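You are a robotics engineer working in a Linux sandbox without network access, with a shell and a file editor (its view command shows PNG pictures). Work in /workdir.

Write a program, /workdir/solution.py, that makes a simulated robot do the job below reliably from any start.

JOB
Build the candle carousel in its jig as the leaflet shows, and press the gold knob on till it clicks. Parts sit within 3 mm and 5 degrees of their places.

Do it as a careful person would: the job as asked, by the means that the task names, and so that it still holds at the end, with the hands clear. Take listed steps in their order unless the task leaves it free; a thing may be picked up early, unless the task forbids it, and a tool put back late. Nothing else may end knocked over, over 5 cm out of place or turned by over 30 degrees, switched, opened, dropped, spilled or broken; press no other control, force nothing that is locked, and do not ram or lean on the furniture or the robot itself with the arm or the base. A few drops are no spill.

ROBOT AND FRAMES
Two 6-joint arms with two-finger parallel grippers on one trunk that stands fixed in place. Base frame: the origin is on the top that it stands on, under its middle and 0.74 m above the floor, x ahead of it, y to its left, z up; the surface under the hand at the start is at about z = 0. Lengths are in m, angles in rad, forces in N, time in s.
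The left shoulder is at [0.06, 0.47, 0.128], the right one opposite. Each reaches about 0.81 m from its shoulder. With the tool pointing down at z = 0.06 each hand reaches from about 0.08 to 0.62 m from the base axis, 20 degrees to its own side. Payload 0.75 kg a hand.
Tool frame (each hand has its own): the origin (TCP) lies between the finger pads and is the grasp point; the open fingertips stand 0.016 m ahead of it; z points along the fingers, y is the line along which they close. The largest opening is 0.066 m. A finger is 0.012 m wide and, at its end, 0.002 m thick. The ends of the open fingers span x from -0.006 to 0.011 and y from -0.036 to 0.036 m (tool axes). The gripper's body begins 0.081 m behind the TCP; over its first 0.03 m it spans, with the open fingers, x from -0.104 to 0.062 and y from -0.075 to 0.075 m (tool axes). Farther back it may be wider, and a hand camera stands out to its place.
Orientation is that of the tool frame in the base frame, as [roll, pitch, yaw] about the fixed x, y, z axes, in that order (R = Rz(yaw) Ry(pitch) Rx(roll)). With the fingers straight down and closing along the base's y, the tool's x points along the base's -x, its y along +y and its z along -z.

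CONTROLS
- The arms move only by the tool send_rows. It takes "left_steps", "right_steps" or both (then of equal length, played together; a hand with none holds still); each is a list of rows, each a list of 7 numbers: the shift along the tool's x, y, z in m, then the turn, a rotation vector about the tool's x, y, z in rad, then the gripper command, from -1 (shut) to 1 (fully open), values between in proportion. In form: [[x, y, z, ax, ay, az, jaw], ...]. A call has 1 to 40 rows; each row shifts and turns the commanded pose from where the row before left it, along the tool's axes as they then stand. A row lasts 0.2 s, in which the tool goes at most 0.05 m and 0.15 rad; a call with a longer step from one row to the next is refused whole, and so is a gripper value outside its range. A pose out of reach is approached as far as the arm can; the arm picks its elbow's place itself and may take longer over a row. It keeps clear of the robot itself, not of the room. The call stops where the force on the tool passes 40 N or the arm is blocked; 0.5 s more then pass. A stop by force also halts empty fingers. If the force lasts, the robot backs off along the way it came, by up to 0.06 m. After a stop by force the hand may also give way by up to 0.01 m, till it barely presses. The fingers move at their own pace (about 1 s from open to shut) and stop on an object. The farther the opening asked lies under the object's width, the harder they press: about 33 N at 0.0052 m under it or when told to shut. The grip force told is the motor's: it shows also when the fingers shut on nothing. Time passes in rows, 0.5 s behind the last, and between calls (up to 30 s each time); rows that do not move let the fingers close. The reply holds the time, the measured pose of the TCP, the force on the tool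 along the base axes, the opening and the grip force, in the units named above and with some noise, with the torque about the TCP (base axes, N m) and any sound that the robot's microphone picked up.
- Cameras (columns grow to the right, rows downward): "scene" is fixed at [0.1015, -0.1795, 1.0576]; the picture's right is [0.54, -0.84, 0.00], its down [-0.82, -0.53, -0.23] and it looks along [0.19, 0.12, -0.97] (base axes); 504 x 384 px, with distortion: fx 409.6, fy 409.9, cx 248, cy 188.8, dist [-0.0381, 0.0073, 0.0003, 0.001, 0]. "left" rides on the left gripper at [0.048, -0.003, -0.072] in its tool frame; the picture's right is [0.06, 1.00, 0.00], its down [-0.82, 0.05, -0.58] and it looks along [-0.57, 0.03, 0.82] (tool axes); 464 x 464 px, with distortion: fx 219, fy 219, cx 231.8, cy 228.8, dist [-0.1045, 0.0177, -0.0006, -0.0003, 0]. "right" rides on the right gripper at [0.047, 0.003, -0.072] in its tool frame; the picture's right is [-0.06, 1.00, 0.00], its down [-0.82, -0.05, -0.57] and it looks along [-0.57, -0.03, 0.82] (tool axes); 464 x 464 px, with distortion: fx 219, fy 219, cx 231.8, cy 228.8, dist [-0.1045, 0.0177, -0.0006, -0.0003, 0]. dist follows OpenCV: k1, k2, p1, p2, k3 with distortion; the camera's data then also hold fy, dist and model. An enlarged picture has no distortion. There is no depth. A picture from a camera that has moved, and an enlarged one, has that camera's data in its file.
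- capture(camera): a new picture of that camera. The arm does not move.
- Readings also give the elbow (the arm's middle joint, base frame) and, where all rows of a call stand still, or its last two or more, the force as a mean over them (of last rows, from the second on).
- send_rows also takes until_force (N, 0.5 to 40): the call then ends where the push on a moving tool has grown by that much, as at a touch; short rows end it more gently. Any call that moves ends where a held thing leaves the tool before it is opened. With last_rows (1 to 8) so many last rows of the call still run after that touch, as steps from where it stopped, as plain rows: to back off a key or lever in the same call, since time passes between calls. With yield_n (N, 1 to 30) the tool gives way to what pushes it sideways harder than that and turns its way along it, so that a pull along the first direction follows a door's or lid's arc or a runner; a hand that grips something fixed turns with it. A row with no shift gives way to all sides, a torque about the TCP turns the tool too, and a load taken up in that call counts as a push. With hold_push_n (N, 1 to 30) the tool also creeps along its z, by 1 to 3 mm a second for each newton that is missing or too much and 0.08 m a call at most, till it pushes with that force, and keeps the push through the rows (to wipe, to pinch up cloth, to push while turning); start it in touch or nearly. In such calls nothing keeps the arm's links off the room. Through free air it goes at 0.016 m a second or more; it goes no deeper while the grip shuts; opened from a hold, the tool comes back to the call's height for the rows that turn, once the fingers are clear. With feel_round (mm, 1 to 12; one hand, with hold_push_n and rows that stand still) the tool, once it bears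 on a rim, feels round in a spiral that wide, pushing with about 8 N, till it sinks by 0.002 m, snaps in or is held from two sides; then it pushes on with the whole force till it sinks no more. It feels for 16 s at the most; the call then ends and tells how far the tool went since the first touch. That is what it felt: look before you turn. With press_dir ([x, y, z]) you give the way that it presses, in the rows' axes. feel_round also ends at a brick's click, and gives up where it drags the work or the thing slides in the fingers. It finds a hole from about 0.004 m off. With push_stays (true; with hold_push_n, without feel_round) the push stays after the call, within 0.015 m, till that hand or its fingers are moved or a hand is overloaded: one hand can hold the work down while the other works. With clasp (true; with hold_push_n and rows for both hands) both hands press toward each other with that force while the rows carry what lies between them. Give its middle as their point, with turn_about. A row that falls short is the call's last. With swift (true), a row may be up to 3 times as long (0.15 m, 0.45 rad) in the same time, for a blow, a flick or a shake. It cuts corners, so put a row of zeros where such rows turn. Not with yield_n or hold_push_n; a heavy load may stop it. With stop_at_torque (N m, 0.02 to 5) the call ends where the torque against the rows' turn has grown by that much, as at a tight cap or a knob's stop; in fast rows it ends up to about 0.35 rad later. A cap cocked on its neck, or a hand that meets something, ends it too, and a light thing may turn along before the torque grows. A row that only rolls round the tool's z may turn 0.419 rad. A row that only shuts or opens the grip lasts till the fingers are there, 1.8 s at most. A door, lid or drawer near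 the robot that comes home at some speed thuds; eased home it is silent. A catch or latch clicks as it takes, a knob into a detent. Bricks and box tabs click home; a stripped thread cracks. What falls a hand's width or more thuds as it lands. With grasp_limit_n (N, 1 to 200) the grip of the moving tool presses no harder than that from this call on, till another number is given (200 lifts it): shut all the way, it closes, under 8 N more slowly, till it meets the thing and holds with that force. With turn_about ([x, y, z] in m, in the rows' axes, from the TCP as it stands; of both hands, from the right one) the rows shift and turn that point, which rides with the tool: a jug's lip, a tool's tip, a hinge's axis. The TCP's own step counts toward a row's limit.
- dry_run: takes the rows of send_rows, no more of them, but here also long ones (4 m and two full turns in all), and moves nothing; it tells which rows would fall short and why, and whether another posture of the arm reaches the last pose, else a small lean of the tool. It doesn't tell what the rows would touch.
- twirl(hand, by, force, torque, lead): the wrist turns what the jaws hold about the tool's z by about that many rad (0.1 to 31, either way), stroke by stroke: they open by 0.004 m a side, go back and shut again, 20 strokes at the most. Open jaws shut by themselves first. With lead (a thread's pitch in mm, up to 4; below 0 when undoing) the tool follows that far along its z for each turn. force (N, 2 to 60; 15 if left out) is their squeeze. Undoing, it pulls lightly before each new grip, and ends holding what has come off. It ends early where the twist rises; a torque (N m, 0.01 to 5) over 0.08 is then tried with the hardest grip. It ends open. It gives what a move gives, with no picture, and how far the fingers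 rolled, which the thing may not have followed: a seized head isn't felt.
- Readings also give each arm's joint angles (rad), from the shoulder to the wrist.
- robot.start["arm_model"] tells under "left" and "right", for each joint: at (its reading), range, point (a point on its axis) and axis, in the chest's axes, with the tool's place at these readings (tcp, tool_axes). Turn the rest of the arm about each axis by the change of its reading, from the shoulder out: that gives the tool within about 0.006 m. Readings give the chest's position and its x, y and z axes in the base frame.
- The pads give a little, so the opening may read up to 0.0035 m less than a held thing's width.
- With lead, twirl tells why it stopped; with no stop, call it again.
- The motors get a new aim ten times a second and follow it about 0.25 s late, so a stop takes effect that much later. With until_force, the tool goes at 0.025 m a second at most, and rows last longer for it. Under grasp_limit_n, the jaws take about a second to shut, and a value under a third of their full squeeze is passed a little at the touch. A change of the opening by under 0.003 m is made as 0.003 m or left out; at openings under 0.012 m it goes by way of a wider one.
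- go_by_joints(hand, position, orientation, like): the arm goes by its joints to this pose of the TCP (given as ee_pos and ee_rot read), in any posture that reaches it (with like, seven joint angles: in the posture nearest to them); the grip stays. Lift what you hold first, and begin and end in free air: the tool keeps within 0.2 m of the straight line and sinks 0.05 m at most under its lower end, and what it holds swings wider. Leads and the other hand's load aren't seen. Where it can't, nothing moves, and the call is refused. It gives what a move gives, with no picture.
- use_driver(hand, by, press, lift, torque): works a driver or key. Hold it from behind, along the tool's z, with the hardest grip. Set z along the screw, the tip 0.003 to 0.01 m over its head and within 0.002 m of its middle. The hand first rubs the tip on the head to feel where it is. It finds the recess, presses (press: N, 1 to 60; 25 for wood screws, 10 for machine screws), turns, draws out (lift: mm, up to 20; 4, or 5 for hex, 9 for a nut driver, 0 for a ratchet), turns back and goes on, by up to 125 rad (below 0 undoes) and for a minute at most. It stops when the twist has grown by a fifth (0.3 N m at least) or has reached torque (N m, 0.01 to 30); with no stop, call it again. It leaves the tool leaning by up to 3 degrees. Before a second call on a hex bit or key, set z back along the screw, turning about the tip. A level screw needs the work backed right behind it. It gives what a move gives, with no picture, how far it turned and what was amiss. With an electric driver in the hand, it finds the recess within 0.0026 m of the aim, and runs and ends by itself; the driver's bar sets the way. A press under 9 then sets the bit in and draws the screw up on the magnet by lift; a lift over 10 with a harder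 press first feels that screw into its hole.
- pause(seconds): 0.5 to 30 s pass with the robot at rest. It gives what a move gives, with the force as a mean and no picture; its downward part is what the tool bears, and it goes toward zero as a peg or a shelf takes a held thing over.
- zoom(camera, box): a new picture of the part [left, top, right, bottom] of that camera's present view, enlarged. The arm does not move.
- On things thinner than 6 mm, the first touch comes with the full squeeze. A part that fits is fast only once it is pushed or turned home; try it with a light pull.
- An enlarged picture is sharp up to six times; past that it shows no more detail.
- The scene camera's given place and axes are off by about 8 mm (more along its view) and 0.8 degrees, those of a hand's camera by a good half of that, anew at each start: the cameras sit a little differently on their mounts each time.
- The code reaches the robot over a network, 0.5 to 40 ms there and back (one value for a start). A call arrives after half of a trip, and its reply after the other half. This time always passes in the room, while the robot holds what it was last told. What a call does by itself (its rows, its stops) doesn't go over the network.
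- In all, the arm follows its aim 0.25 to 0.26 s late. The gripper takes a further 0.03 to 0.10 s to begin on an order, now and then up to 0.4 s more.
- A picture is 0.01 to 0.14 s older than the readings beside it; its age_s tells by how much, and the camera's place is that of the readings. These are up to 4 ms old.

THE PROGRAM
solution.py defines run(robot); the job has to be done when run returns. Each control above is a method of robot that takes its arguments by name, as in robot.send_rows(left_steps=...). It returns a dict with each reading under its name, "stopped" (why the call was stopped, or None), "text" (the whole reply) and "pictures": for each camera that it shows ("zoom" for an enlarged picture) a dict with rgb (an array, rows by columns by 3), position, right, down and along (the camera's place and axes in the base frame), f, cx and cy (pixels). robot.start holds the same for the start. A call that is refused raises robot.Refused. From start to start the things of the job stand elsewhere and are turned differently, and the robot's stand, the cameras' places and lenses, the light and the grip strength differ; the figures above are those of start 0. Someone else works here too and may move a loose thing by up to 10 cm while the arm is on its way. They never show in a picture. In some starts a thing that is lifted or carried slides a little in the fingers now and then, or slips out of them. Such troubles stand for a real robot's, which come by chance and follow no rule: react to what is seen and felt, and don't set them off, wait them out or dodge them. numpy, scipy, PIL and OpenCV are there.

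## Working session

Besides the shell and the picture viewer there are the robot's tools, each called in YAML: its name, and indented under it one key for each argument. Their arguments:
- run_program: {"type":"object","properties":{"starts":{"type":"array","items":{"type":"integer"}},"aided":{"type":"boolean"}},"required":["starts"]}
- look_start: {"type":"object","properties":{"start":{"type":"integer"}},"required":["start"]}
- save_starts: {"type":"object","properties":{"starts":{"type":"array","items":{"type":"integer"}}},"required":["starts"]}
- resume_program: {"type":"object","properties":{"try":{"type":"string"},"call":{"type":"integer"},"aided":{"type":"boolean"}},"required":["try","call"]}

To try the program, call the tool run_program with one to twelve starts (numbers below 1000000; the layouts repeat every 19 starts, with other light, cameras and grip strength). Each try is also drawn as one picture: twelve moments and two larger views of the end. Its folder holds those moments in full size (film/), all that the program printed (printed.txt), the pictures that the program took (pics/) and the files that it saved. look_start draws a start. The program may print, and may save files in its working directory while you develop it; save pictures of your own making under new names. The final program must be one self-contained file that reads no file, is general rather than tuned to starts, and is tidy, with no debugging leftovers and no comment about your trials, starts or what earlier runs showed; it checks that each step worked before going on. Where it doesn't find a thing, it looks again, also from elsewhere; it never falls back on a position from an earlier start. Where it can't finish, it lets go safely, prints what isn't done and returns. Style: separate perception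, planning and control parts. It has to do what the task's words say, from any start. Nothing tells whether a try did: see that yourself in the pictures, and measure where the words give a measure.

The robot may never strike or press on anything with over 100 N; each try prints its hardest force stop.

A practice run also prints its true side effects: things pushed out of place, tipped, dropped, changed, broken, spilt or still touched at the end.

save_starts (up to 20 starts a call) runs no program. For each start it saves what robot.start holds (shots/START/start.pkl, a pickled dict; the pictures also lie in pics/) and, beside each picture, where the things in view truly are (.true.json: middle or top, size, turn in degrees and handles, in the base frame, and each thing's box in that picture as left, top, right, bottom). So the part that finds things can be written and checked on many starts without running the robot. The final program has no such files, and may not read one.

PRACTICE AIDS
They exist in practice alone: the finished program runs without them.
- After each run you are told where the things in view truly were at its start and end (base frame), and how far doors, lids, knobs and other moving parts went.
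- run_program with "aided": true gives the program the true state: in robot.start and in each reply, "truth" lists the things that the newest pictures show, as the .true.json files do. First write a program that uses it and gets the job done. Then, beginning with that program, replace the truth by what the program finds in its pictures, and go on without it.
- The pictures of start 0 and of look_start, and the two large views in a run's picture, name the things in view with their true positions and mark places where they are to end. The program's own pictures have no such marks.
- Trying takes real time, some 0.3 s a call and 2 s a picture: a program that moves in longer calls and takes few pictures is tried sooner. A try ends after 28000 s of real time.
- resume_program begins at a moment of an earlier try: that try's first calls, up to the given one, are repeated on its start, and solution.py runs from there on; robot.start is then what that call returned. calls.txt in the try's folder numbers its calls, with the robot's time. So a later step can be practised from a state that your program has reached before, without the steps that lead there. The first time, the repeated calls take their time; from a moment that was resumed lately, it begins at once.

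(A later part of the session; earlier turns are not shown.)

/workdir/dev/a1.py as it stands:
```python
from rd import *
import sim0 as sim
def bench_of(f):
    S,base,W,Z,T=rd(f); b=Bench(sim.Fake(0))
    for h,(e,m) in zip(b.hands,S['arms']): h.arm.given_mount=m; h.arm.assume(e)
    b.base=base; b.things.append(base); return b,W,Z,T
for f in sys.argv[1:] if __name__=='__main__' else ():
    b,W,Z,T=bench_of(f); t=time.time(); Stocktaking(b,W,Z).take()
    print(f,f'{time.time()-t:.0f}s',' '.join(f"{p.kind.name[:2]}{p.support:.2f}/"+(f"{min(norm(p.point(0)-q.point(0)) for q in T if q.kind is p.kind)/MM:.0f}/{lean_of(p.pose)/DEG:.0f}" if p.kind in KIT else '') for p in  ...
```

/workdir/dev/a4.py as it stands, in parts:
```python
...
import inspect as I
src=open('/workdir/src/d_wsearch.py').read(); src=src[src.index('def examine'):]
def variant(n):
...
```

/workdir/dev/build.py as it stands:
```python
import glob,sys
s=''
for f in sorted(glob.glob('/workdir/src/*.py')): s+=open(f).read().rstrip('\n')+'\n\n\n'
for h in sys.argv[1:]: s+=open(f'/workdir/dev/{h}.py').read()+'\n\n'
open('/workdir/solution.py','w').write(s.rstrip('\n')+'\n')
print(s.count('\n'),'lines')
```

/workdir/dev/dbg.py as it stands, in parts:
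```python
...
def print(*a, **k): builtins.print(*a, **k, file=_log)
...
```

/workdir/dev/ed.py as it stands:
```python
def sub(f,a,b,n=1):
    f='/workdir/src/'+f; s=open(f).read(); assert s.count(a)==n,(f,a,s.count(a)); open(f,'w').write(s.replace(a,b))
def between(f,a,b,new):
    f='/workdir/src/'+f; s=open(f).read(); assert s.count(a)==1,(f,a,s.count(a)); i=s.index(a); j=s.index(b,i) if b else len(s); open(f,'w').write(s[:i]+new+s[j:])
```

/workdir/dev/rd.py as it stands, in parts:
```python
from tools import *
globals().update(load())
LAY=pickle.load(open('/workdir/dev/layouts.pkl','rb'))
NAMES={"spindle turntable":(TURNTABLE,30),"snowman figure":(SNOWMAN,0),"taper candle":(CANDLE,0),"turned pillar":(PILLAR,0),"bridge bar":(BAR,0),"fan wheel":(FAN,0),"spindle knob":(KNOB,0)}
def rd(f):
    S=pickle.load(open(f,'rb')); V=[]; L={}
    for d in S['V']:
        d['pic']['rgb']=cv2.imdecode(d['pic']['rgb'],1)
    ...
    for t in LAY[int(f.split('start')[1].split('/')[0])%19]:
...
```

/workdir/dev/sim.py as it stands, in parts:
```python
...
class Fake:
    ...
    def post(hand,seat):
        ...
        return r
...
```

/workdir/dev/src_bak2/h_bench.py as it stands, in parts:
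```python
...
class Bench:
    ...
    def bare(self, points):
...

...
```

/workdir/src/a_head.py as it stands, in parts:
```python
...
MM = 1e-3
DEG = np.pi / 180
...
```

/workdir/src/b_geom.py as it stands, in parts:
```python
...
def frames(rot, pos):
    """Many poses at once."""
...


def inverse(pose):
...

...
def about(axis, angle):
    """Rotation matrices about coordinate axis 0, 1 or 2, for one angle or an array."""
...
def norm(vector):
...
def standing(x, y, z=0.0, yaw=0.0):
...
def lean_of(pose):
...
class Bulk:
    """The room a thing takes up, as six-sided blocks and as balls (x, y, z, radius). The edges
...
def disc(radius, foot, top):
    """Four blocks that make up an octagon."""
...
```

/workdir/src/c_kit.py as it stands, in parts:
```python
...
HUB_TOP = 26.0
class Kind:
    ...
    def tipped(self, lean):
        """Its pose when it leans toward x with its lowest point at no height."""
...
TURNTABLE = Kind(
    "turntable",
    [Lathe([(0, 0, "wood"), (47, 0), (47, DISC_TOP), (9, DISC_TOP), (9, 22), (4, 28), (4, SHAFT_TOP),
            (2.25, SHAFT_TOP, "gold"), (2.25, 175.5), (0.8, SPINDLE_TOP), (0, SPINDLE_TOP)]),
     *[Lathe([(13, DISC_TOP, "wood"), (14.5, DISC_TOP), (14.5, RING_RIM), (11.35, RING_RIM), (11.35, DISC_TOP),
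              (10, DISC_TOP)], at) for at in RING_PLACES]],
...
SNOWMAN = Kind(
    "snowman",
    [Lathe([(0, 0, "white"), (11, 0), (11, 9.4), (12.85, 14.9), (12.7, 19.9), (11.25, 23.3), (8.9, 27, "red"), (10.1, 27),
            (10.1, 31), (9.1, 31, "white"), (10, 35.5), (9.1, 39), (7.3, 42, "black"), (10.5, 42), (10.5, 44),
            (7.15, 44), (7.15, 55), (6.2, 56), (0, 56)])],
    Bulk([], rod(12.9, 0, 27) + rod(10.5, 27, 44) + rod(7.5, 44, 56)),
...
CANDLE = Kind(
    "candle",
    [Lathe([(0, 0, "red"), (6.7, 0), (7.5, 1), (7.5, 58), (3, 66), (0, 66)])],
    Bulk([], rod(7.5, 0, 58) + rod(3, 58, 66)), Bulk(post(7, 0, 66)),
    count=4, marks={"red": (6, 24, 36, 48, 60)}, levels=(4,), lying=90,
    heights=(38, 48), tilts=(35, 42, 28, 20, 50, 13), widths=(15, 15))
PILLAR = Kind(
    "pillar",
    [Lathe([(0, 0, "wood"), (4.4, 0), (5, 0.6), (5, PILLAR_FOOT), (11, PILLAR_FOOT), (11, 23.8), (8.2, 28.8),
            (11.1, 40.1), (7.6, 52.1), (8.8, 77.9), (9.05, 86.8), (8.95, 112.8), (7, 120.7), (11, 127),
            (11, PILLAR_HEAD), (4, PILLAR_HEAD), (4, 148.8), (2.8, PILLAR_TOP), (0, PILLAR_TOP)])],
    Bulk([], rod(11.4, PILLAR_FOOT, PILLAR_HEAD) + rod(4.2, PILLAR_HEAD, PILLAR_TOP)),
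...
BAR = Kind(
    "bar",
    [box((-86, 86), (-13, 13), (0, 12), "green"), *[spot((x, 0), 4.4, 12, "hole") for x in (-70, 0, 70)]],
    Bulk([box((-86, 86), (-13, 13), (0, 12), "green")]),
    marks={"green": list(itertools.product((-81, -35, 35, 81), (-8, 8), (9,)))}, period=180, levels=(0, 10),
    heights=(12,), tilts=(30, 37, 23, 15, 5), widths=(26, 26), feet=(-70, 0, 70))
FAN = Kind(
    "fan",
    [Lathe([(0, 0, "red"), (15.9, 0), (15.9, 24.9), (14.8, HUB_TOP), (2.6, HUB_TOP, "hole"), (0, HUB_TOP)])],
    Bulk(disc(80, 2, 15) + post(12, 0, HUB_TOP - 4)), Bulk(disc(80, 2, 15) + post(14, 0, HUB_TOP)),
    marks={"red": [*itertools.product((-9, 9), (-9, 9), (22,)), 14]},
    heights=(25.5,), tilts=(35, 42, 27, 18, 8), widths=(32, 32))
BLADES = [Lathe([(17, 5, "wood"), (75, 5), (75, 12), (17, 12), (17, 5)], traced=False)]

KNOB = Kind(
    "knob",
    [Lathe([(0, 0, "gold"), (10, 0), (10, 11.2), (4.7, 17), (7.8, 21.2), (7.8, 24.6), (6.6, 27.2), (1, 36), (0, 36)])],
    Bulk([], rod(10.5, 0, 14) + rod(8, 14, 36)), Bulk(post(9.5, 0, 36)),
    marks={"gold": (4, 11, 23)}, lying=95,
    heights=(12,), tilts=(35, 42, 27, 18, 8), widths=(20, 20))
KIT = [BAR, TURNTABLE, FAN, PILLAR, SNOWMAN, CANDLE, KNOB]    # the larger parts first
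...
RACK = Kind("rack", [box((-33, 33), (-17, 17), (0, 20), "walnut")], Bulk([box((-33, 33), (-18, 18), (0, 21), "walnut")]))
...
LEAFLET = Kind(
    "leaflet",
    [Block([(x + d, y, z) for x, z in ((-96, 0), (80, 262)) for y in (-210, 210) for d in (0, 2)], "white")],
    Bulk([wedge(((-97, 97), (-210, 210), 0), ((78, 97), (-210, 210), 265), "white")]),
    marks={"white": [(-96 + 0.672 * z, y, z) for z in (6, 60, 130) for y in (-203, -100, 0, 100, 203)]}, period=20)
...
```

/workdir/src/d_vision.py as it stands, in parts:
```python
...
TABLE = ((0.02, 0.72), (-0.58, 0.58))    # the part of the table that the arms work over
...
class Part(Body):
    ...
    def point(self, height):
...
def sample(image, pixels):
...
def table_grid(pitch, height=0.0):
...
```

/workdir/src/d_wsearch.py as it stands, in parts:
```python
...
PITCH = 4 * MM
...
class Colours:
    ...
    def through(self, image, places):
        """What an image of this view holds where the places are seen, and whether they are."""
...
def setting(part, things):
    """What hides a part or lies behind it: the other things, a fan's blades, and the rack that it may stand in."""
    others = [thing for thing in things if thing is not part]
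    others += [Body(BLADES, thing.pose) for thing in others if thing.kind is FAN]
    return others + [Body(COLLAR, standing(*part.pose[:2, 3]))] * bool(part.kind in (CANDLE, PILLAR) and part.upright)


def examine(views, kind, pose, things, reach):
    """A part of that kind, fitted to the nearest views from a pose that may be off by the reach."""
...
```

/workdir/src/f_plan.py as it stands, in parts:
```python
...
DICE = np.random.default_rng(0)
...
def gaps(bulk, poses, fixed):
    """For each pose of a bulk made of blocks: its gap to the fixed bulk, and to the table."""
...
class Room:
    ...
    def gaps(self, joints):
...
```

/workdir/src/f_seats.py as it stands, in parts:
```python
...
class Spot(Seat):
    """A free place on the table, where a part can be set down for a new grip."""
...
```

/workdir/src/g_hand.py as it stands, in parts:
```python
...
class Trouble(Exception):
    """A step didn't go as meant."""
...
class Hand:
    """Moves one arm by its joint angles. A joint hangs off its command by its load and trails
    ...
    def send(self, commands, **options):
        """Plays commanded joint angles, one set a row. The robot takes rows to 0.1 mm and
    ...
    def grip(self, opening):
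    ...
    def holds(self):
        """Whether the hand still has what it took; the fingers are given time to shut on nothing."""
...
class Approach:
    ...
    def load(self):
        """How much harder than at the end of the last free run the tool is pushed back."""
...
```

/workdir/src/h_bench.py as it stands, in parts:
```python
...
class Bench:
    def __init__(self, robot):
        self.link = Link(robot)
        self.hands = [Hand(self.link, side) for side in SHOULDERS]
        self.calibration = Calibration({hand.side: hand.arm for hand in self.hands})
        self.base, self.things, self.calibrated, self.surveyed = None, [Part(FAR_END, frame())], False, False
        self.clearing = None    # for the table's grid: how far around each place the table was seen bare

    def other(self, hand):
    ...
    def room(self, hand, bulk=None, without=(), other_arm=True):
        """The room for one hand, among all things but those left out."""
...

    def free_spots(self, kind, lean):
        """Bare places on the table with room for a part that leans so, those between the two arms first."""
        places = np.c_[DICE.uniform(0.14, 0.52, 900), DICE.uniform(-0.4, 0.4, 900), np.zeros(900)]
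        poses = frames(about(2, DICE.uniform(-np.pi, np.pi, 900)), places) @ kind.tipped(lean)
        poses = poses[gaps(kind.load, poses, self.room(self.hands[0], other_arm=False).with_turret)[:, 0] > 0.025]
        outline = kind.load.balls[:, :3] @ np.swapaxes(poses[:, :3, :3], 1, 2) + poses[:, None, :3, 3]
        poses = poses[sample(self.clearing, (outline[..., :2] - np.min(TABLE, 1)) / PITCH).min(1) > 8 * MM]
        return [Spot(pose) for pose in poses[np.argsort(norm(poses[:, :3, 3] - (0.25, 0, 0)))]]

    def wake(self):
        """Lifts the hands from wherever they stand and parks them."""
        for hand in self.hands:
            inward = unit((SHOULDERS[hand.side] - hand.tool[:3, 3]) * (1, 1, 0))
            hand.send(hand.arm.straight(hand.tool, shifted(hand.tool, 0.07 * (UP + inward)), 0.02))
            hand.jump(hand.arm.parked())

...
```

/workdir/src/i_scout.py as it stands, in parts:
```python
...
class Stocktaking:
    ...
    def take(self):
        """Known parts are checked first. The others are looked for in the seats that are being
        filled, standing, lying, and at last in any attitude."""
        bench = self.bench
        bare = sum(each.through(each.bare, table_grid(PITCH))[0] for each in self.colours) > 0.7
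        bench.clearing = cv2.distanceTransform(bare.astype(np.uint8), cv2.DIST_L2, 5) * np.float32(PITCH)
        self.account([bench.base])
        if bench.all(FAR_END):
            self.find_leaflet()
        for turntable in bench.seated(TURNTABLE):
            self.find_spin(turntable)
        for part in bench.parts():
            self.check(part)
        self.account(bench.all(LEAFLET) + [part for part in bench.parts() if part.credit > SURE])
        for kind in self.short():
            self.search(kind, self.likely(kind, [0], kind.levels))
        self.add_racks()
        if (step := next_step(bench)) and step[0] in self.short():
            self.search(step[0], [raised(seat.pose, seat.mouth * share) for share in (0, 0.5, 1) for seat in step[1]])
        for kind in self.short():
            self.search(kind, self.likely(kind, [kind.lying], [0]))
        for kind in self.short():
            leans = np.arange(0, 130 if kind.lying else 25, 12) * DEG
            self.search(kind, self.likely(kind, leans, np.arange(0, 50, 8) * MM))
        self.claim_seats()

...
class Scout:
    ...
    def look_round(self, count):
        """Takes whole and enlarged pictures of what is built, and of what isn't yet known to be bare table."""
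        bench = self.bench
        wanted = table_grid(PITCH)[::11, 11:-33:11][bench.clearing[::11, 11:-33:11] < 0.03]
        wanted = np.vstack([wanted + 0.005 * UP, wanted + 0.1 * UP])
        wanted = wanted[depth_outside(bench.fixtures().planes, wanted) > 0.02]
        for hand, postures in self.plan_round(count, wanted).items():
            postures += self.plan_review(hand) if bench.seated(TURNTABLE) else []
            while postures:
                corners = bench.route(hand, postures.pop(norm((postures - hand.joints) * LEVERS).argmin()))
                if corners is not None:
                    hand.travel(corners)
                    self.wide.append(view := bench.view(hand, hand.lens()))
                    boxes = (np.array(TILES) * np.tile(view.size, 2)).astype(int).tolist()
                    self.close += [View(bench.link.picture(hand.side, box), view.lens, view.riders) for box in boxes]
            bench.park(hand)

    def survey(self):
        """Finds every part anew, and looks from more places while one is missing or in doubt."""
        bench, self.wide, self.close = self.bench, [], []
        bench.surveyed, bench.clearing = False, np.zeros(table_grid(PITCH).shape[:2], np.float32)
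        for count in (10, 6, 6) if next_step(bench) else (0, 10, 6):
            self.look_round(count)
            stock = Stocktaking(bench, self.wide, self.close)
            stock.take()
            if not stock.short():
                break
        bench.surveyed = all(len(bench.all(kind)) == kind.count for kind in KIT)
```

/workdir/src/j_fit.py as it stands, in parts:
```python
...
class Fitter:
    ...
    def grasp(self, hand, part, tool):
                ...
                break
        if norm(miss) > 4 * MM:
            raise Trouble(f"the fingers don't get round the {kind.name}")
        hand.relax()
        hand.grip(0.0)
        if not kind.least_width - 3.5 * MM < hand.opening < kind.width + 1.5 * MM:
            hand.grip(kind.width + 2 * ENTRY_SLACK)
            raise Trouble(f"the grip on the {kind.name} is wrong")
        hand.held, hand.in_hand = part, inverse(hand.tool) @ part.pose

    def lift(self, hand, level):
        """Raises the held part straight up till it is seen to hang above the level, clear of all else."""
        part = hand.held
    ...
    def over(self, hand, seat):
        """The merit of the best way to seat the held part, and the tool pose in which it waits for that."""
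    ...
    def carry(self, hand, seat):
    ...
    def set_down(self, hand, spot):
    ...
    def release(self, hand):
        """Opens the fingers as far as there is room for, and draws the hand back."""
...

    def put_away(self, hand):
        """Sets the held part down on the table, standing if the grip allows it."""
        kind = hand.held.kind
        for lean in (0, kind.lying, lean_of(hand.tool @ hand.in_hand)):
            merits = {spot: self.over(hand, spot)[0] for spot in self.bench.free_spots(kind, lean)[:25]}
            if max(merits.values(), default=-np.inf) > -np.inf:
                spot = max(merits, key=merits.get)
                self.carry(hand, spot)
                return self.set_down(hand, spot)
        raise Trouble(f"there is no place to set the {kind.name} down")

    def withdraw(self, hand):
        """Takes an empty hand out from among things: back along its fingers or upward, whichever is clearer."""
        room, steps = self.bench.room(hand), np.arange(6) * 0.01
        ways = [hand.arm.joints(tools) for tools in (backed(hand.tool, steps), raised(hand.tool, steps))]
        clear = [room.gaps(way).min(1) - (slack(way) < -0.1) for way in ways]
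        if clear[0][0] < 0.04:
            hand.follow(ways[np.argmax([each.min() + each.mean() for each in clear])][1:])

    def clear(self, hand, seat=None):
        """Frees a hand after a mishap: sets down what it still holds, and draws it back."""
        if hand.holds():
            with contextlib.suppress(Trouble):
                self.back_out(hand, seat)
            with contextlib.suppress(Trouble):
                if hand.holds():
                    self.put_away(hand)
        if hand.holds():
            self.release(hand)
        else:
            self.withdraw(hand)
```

```bash
cd /workdir/dev; cp -r ../src src_bak5; cat > /tmp/e.py <<'E'
from ed import *
sub('c_kit','heights=(25.5,), tilts=(35, 42, 27, 18, 8), widths=(32, 32))','heights=(22.5,), tilts=(20, 27, 12, 35, 42, 50), widths=(32, 32))')
sub('c_kit','Bulk(disc(80, 2, 15) + post(12, 0, HUB_TOP - 4)), Bulk(disc(80, 2, 15) + post(14, 0, HUB_TOP)),','Bulk(disc(80, 3, 16) + post(12, 0, HUB_TOP - 4)), Bulk(disc(80, 3, 16) + post(14, 0, HUB_TOP)),')
sub('c_kit','[(17, 5, "wood"), (75, 5), (75, 12), (17, 12), (17, 5)]','[(17, 7, "wood"), (75, 5), (75, 14), (17, 13), (17, 7)]')
sub('d_wsearch','for thing in others if thing.kind is FAN]','for thing in [*others, part] if thing.kind is FAN]')
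sub('h_bench','''        self.clearing = None    # for the table's grid: how far around each place the table was seen bare
''','''        self.bare = np.zeros(table_grid(PITCH).shape[:2], bool)    # where the table is known to be bare
''')
between('h_bench','    def free_spots(self','    def wake(self)','''    def clearing(self):
        """For the table's grid: how far around each place the table is bare."""
        return cv2.distanceTransform(self.bare.astype(np.uint8), cv2.DIST_L2, 5) * np.float32(PITCH)

    def vacate(self, part):
        """Notes that a part has left its place, which is bare now unless a rack or a rest stands there."""
        if part.kind not in (CANDLE, PILLAR, BAR):
            self.bare |= norm((table_grid(PITCH) - part.middle)[..., :2]) < part.kind.radius + 0.02

    def free_spots(self, kind, lean, margin=8 * MM):
        """Places with room for a part that leans so, and with a margin of bare table; those between the arms first."""
        places = np.c_[DICE.uniform(0.14, 0.52, 900), DICE.uniform(-0.4, 0.4, 900), np.zeros(900)]
        poses = frames(about(2, DICE.uniform(-np.pi, np.pi, 900)), places) @ kind.tipped(lean)
        poses = poses[gaps(kind.load, poses, self.room(self.hands[0], other_arm=False).with_turret)[:, 0] > 0.025]
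        outline = kind.load.balls[:, :3] @ np.swapaxes(poses[:, :3, :3], 1, 2) + poses[:, None, :3, 3]
        poses = poses[sample(self.clearing(), (outline[..., :2] - np.min(TABLE, 1)) / PITCH).min(1) >= margin]
        return [Spot(pose) for pose in poses[np.argsort(norm(poses[:, :3, 3] - (0.25, 0, 0)))]]

''')
sub('i_scout','''        bare = sum(each.through(each.bare, table_grid(PITCH))[0] for each in self.colours) > 0.7
        bench.clearing = cv2.distanceTransform(bare.astype(np.uint8), cv2.DIST_L2, 5) * np.float32(PITCH)
''','''        bench.bare = sum(each.through(each.bare, table_grid(PITCH))[0] for each in self.colours) > 0.7
''')
sub('i_scout','[bench.clearing[::11, 11:-33:11] < 0.03]','[bench.clearing()[::11, 11:-33:11] < 0.03]')
sub('i_scout','bench.surveyed, bench.clearing = False, np.zeros(table_grid(PITCH).shape[:2], np.float32)','bench.surveyed, bench.bare = False, np.zeros_like(bench.bare)')
sub('j_fit','''        hand.held, hand.in_hand = part, inverse(hand.tool) @ part.pose

    def lift''','''        hand.held, hand.in_hand = part, inverse(hand.tool) @ part.pose
        bench.vacate(part)

    def lift''')
between('j_fit','    def put_away(self','    def withdraw(self','''    def put_away(self, hand):
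        """Sets the held part down on the table and lets go; standing and well clear of all else, if that can be done."""
        kind = hand.held.kind
        for margin, lean in itertools.product((8 * MM, 0), (0, kind.lying, lean_of(hand.tool @ hand.in_hand))):
            spots = self.bench.free_spots(kind, lean, margin)
            merits = {spot: self.over(hand, spot)[0] for spot in spots[::len(spots) // 30 + 1]}
            if max(merits.values(), default=-np.inf) > -np.inf:
                spot = max(merits, key=merits.get)
                self.carry(hand, spot)
                self.set_down(hand, spot)
                return self.release(hand)
        raise Trouble(f"there is no place to set the {kind.name} down")

''')
s=open('../src/j_fit.py').read()
s=s[:s.index('    def clear(self, hand')]+'''    def clear(self, hand, seat=None):
        """Frees a hand after a mishap: sets down what it still holds, and draws it back."""
        for step in (functools.partial(self.back_out, seat=seat), *[self.put_away] * 3, self.release):
            with contextlib.suppress(Trouble):
                if hand.holds():
                    step(hand)
        self.withdraw(hand)
'''
open('../src/j_fit.py','w').write(s)
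E
cat ed.py; cp /tmp/e.py e3.py; python3 e3.py; grep -n "clearing" ../src/*.py | cut -c1-140; sed -n 1,40p sim.py
```

```text
def sub(f,a,b,n=1):
    f='/workdir/src/'+f; s=open(f).read(); assert s.count(a)==n,(f,a,s.count(a)); open(f,'w').write(s.replace(a,b))
def between(f,a,b,new):
    f='/workdir/src/'+f; s=open(f).read(); assert s.count(a)==1,(f,a,s.count(a)); i=s.index(a); j=s.index(b,i) if b else len(s); open(f,'w').write(s[:i]+new+s[j:])
../src/h_bench.py:16:        self.clearing = None    # for the table's grid: how far around each place the table was seen bare
../src/h_bench.py:110:        poses = poses[sample(self.clearing, (outline[..., :2] - np.min(TABLE, 1)) / PITCH).min(1) > 8 * MM]
../src/i_scout.py:20:        bench.clearing = cv2.distanceTransform(bare.astype(np.uint8), cv2.DIST_L2, 5) * np.float32(PITCH)
../src/i_scout.py:160:        wanted = table_grid(PITCH)[::11, 11:-33:11][bench.clearing[::11, 11:-33:11] < 0.03]
../src/i_scout.py:177:        bench.surveyed, bench.clearing = False, np.zeros(table_grid(PITCH).shape[:2], np.float32)
"""offline kinematic harness: python3 sim.py layouts..."""
from tools import *
import traceback
g=load(); globals().update(g)
LAY=pickle.load(open('/workdir/dev/layouts.pkl','rb'))
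YB={0:-.13,11:-.13,18:-.13,4:-.18,15:-.18,7:-.08,13:-.08,2:-.03,6:-.03,12:-.03}
NAMES={"spindle turntable":(TURNTABLE,30),"snowman figure":(SNOWMAN,0),"taper candle":(CANDLE,0),"turned pillar":(PILLAR,0),"bridge bar":(BAR,0),"fan wheel":(FAN,0),"spindle knob":(KNOB,0)}
class Fake:
    class Refused(Exception): pass
    def __init__(s,n):
        s.start=pickle.load(open(f'/workdir/shots/{n}/start.pkl','rb')); s.P={k:pose_in(s.start,k) for k in SHOULDERS}; s.w={k:.066 for k in SHOULDERS}; s.t=0; s.wmin={k:0 for k in SHOULDERS}
    def reply(s):
        r={'stopped':None,'text':'click','t':s.t}
        for k,P in s.P.items(): r.update({k+'_ee_pos':P[:3,3],k+'_ee_rot':Rotation.from_matrix(P[:3,:3]).as_euler('xyz'),k+'_grip_width':s.w[k],k+'_ft_force':[0,0,0],k+'_joint angles':[0]*7})
        return r
    def send_rows(s,left_steps=(),right_steps=(),**o):
        for k,rows in(('left',left_steps),('right',right_steps)):
            for r in rows:
                if norm(r[:3])>.05 or norm(r[3:6])>.15: raise s.Refused(f'row {r}')
                s.P[k]=s.P[k]@frame(turn(r[3:6]),r[:3]); s.w[k]=max((r[6]+1)*.033,s.wmin[k]); s.t+=.2
        s.t+=.5; return s.reply()
    def go_by_joints(s,hand,position,orientation,**o):
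        s.P[hand]=frame(Rotation.from_euler('xyz',orientation).as_matrix(),position); return s.reply()
Hand.play=lambda s,j,w:np.zeros(np.shape(j))
def setup(n,seed=0):
    rng=np.random.default_rng(seed*100+n); robot=Fake(n); b=Bench(robot); yb=YB.get(n,.02)
    for h in b.hands: h.arm.assume(rng.normal(0,1,18)*Arm.DOUBT*.7)
    b.wake(); b.base=Part(BASE,standing(.33,yb,0,BASE_YAW)); b.things=[b.base]
    for t in LAY[n]:
        if t['name'] in NAMES:
            kind,dy=NAMES[t['name']]; b.things.append(Part(kind,standing(*t['centre'][:2],t['foot_top_z'][0],(t['yaw']+dy)*DEG)))
            if kind in(CANDLE,PILLAR): b.things.append(Part(RACK,standing(*t['centre'][:2],0,90*DEG)))
    if len(b.all(SNOWMAN))<3: b.things.append(Part(SNOWMAN,standing(.14,-.06)))
    lf=[t for t in LAY[n] if 'leaflet' in t['name']]
    b.things.append(Part(LEAFLET,standing(*(lf[0]['centre'][:2] if lf else(.679,yb)),0,0)))
    if seed:
        for p in b.things:
            if p.kind in(TURNTABLE,SNOWMAN,BAR,FAN,KNOB) and rng.random()<.5:
                for _ in range(50):
                    q=standing(*(p.point(0)[:2]+rng.uniform(-.07,.07,2)),0,yaw_of(p.pose)+rng.normal(0,.3))Traceback (most recent call last):
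  File "/workdir/dev/e3.py", line 2, in <module>
    sub('c_kit','heights=(25.5,), tilts=(35, 42, 27, 18, 8), widths=(32, 32))','heights=(22.5,), tilts=(20, 27, 12, 35, 42, 50), widths=(32, 32))')
    ~~~^^^^^^^^^^^^^^^^^^^^^^^^^^^^^^^^^^^^^^^^^^^^^^^^^^^^^^^^^^^^^^^^^^^^^^^^^^^^^^^^^^^^^^^^^^^^^^^^^^^^^^^^^^^^^^^^^^^^^^^^^^^^^^^^^^^^^^^^^^^^
  File "/workdir/dev/ed.py", line 2, in sub
    f='/workdir/src/'+f; s=open(f).read(); assert s.count(a)==n,(f,a,s.count(a)); open(f,'w').write(s.replace(a,b))
                           ~~~~^^^
FileNotFoundError: [Errno 2] No such file or directory: '/workdir/src/c_kit'
```

```bash
cd /workdir/dev; sed -i "s#f='/workdir/src/'+f;#f='/workdir/src/'+f.removesuffix('.py')+'.py';#" ed.py; python3 e3.py; grep -n "clearing" ../src/*.py sim.py | cut -c1-140; sed -n 40,100p sim.py; cat > b3.py <<'E'
from a1 import *
for f in sys.argv[1:]:
    b,W,Z,T=bench_of(f); S=pickle.load(open(f,'rb'))
    K={k.name:k for k in KIT+[RACK,LEAFLET]}; th=[b.base]+[Part(K[n],p) for n,p,s in S['things'] if n in K and n!='fan']
    p=examine(Z,FAN,standing(.482,-.048),th,.006); print(p.support,p.point(0)/MM,lean_of(p.pose)/DEG)
E
python3 b3.py ../runs/028_start18/round1006.pkl ../runs/028_start18/round1111.pkl
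```

```text
../src/h_bench.py:104:    def clearing(self):
../src/h_bench.py:119:        poses = poses[sample(self.clearing(), (outline[..., :2] - np.min(TABLE, 1)) / PITCH).min(1) >= margin]
../src/i_scout.py:159:        wanted = table_grid(PITCH)[::11, 11:-33:11][bench.clearing()[::11, 11:-33:11] < 0.03]
                    q=standing(*(p.point(0)[:2]+rng.uniform(-.07,.07,2)),0,yaw_of(p.pose)+rng.normal(0,.3))
                    if q[0,3]>.08 and gaps(Bulk(post(p.kind.radius/MM*.85,0,30)),q[None],Bulk.of([(o.kind.bulk,o.pose) for o in b.things if o is not p]+[(POLE,frame())]+[(TURRET,h.arm.root) for h in b.hands]))[0,0]>.02: p.pose=q; break
    b.surveyed=True
    return robot,b
BASE_YAW=0.
COMPLIANCE[:]=0
g["print"]=lambda *a,**k:None
def _inspect(s,hand,part,reach): part.support=1
def _observe(s,part,*a): part.support=1
Fitter.inspect=_inspect; Fitter.observe=_observe
_r=Room.route; ST=[]
def _route(s,a,b):
    t=time.time(); r=_r(s,a,b); ST.append((time.time()-t,0 if r is None else len(r))); return r
Room.route=_route
QS=[]; _rel=Fitter.release
def _release(s,h): QS.append(h.joints); _rel(s,h)
Fitter.release=_release
def trial(n,seed):
    ST.clear()
    robot,b=setup(n,seed); f=Fitter(b); pl=Planner(b); out=[]; t0=time.time()
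    ph=f.post_helper
    def post(hand,seat):
        r=ph(hand,seat)
        if r is None: out.append('nohelp')
        return r
    f.post_helper=post
    try:
        for kind in (KNOB,FAN,BAR):
            m=pl.move_aside(kind)
            if m:
                robot.wmin[m.hand.side]=kind.width-.001; out.append(kind.name[:2]+m.hand.side[0].upper()+'>')
                f.pick(m.hand,m.part,m.tool); f.place(m.hand,m.seat)
        for kind,seats in leaflet_steps(b):
            while seats:
                m=pl.move(b.loose(kind),seats); robot.wmin[m.hand.side]=kind.width-.001
                out.append(kind.name[:2]+m.hand.side[0].upper()+('*' if isinstance(m.seat,Spot) else ''))
                f.pick(m.hand,m.part,m.tool); f.place(m.hand,m.seat)
                if QS[-1][2]<.9 or QS[-1][1]+QS[-1][2]<1.65: out[-1]+=f'({QS[-1][2]:.2f},{QS[-1][1]+QS[-1][2]-1.57:.2f},t{180-lean_of(m.tool)/DEG:.0f})'
                if m.seat in seats: seats.remove(m.seat)
                if len(out)>40: raise Trouble('loop')
    except Trouble as e: out.append('FAIL '+str(e)+' @'+'/'.join(x.name for x in traceback.extract_tb(e.__traceback__)[1:]))
    out=[o for o in out if len(o)>3]
    print(n,seed,f'{time.time()-t0:.0f}s {robot.t:.0f}s r{np.sum(ST,0)[0]:.0f}/{np.max(ST,0)[0]:.0f}s c{np.mean(ST,0)[1]:.1f}/{np.max(ST,0)[1]:.0f}',' '.join(out),flush=True)
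if __name__=='__main__':
    for a in sys.argv[1:]: trial(*map(int,(a+':0').split(':')[:2]))
0.4926616108631814 [482.31 -47.43   1.26] 0.20349711801006126
0.5851927438977254 [482.49 -47.97   1.65] 0.33046202026490795
```

```bash
cd /workdir; cat dev/sl.py dev/st.py | head -50; grep -h -B12 "left the tool" runs/02[1-8]_*/log.txt | grep -E "=====|gripped|left the tool|^watch" | cut -c1-150 | sed 's/!!!!! the .* arm was stopped: //; s/; the commanded pose is now the measured one//' | tail -40
```

```text
import sys,glob,re
for r in sys.argv[1:]:
  for d in sorted(glob.glob(f'/workdir/runs/{r}_start*'),key=lambda d:int(d.split('_start')[1])):
    out=[];n=0
    for l in open(d+'/log.txt'):
        if l.startswith('====='): k=l.split()[1][:2]; n=0; tilt=re.search(r'tilt (\d+)',l)[1]
        if l.startswith('watch'):
            n+=1; x=float(re.search(r'd=([\d.]+)',l)[1])
            if x>2.5: out.append(f'{k}#{n}:{x:.0f}')
        if 'held thing left' in l and l.startswith('!'): out.append(f'{k}#{n}:DROP')
    print(d.split('/')[-1],' '.join(out))
import sys,glob,re
for d in sorted(glob.glob(f'/workdir/runs/{sys.argv[1]}_start*'),key=lambda d:int(d.split('_start')[1])):
    out=[];cur=None
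    for l in open(d+'/log.txt',errors='ignore'):
        if l.startswith('====='): w=l.split(); cur=[w[1][:2]+w[2][0].upper()+('*' if 'Spot' in l else ''),0,'']; out.append(cur)
        elif cur and l.startswith('watch'): cur[1]+=1
        elif cur and l.startswith('slid'): cur[2]+='s'
        elif l.startswith('stock'): out.append(['S','',''])
        elif l.startswith('!!!!!'): out.append(['['+l[6:].strip()[:int(sys.argv[2]) if sys.argv[2:] else 45]+']','',''])
        elif l.startswith(('The car','Not done','CPU','Traceback')): out.append([l.strip()[:40].replace('The carousel is built and its knob press','DONE'),'',''])
    print(d.split('_start')[1],' '.join(f'{a}{b}{c}' for a,b,c in out))
watch [0.46 0.82 9.01] lean [0.46 0.23] [1.1  9.29] 0.89 [0.0, 0.8, 1.8] 0.0255
watch [-0.08  0.31 -0.  ] lean [ 0.39 -0.05] [0.48 0.07] 0.88 [1.1, 1.0, 3.6] 0.0255
watch [-0.14  0.25 -0.09] lean [-0.11  0.07] [ 0.45 -0.01] 0.95 [-0.2, 0.6, -2.1] 0.0337
===== fan right 27.0 34.99002369272558 Seat 1008.2
gripped fan right 0.0303
stopped in row 9 (right hand): the held thing left the tool
<run_path>.Trouble: the right arm was stopped: stopped in row 9 (right hand): the held thing left the tool
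watch [-0.55 -1.61 -0.26] lean [-0.06  0.08] [ 1.7  -0.26] 0.65 [-0.6, -1.0, 6.8] 0.0189
watch [-0.7  -1.74 -0.39] lean [ 0.42 -0.58] [ 1.88 -0.39] 0.86 [0.6, -5.2, -2.7] 0.0279
===== turntable left 45.0 125.77817459305201 Seat 177.6
gripped turntable left 0.0066
stopped in row 12 (left hand): the held thing left the tool
<run_path>.Trouble: the left arm was stopped: stopped in row 12 (left hand): the held thing left the tool
watch [ 0.47 -0.04 12.26] lean [-0.24  0.3 ] [ 0.47 12.63] 0.93 [2.5, -4.2, 1.3] 0.0252
watch [ 0.96  0.93 20.28] lean [-0.33  0.63] [ 1.38 21.05] 0.94 [4.5, -5.1, 5.3] 0.0252
watch [ 0.21 -0.29 22.95] lean [ 0.06 -0.09] [ 0.52 23.05] 0.94 [5.0, -7.1, 2.6] 0.0252
watch [ 0.62 -1.28 15.64] lean [ 0.04 -0.  ] [ 1.5  15.64] 0.95 [5.0, -6.3, 2.4] 0.0252
watch [ 0.42 -1.57 15.95] lean [0.03 0.05] [ 1.83 16.01] 0.93 [3.2, -3.8, 0.2] 0.0252
watch [ 0.22  0.89 20.3 ] lean [-0.41  0.67] [ 0.92 21.11] 0.94 [4.4, -5.0, 3.8] 0.0252
stopped in row 4 (left hand): the held thing left the tool
<run_path>.Trouble: the left arm was stopped: stopped in row 4 (left hand): the held thing left the tool
watch [-0.15 -0.32  0.01] lean [ 0.01 -0.07] [0.51 0.1 ] 0.94 [5.2, -7.4, 0.8] 0.0484
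===== fan right 35.0 34.77394566336507 Seat 897.9
gripped fan right 0.0306
TEXT send_rows {'stopped in row 9 (right hand)'} ['stopped in row 9 (right hand): the held thing left the tool; the commanded pose is now the measured
stopped in row 9 (right hand): the held thing left the tool
<run_path>.Trouble: the right arm was stopped: stopped in row 9 (right hand): the held thing left the tool
gripped 30.3 t=1027 call 827
stopped in row 5 (right hand): the held thing left the tool @ make/lift/l
Mishap: the right arm was stopped: stopped in row 5 (right hand): the held thing left the tool.
gripped 18.3 t=309 call 176
watch 0.60 d=0.5 [322.36 189.81  45.48] w=18.3 fz=-3.0  t=310 call 179
stopped in row 19 (right hand): the held thing left the tool @ make/place
Mishap: the right arm was stopped: stopped in row 19 (right hand): the held thing left the tool.
```

```bash
cd /workdir; python3 dev/sl.py 026 027 028 | cut -c1-160; cat > dev/drop.py <<'E'
# ---- test hook: lets go of some parts on the way, to exercise the recovery
KEEP = False
_DR = dict(plan=None, rng=None)
_follow = Hand.follow
def _fl(self, path, learn=False):
    if _DR["plan"] is None:
        seed = int(abs(self.link.robot.start["left_ft_force"][0] * 1000 + self.link.robot.start["left_ee_pos"][0] * 1e5)) % 100000
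        _DR["rng"] = rng = np.random.default_rng(seed)
        _DR["plan"] = [DROP_KINDS[k] for k in rng.permutation(len(DROP_KINDS))[:DROP_N]]
        _DR["where"] = {k: rng.choice(["lift", "carry"]) for k in DROP_KINDS}
    names = [f.name for f in traceback.extract_stack()]
    if self.held and self.held.kind in _DR["plan"] and _DR["where"][self.held.kind] in names and len(path) > 2:
        _DR["plan"].remove(self.held.kind)
        share = _DR["rng"].uniform(0.5, 1) if "lift" in names else _DR["rng"].uniform(0.05, 0.6)
        _follow(self, path[:max(int(len(path) * share), 1)])
        print("!!!!! DROP", self.held.kind.name, ((self.tool @ self.in_hand)[:3, 3] / MM).round())
        self.grip(self.opening + 0.005); self.send([self.command] * 3); self.asked_opening = 0.0
        e = Trouble("test drop"); e.told = 1; raise e
    _follow(self, path, learn)
Hand.follow = _fl
DROP_KINDS, DROP_N = [TURNTABLE, SNOWMAN, CANDLE, PILLAR, BAR, FAN, KNOB], 2
E
python3 dev/build.py dbg lg drop; python3 dev/lint.py | grep -v 'unused local'
```

```text
026_start40 ca#3:3 pi#5:3
026_start41 ca#1:4
026_start42 ca#1:3 ca#1:3 ba#1:3
026_start43 sn#1:3 ca#1:3 ca#5:3 ca#1:3
027_start41 kn#1:6
027_start42 ca#1:3 ca#1:3
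027_start44 sn#1:3 ca#1:6 ca#2:6
027_start45 tu#3:3 ca#1:4
027_start46 sn#1:7 ca#1:3 ca#1:3
027_start47 ca#1:9 pi#1:4
027_start48 ca#1:4 ca#1:3 kn#1:5
027_start49 ca#1:5 ca#2:5 ca#1:3
028_start18 ca#1:4 ca#1:4 pi#2:3 fa#1:11
028_start19 tu#2:3 ca#1:3 ca#1:3 fa#1:12 fa#2:3
028_start20 fa#0:DROP
028_start23 ca#1:3
028_start24 sn#1:4 ca#1:3
028_start33 sn#1:DROP ca#1:4
2772 lines
unused top ['spot']
unused methods []
unread attrs []
unknown attrs ['DOUBT', 'merit', 'reshape']
long lines 4 max 137 lines 2604
```

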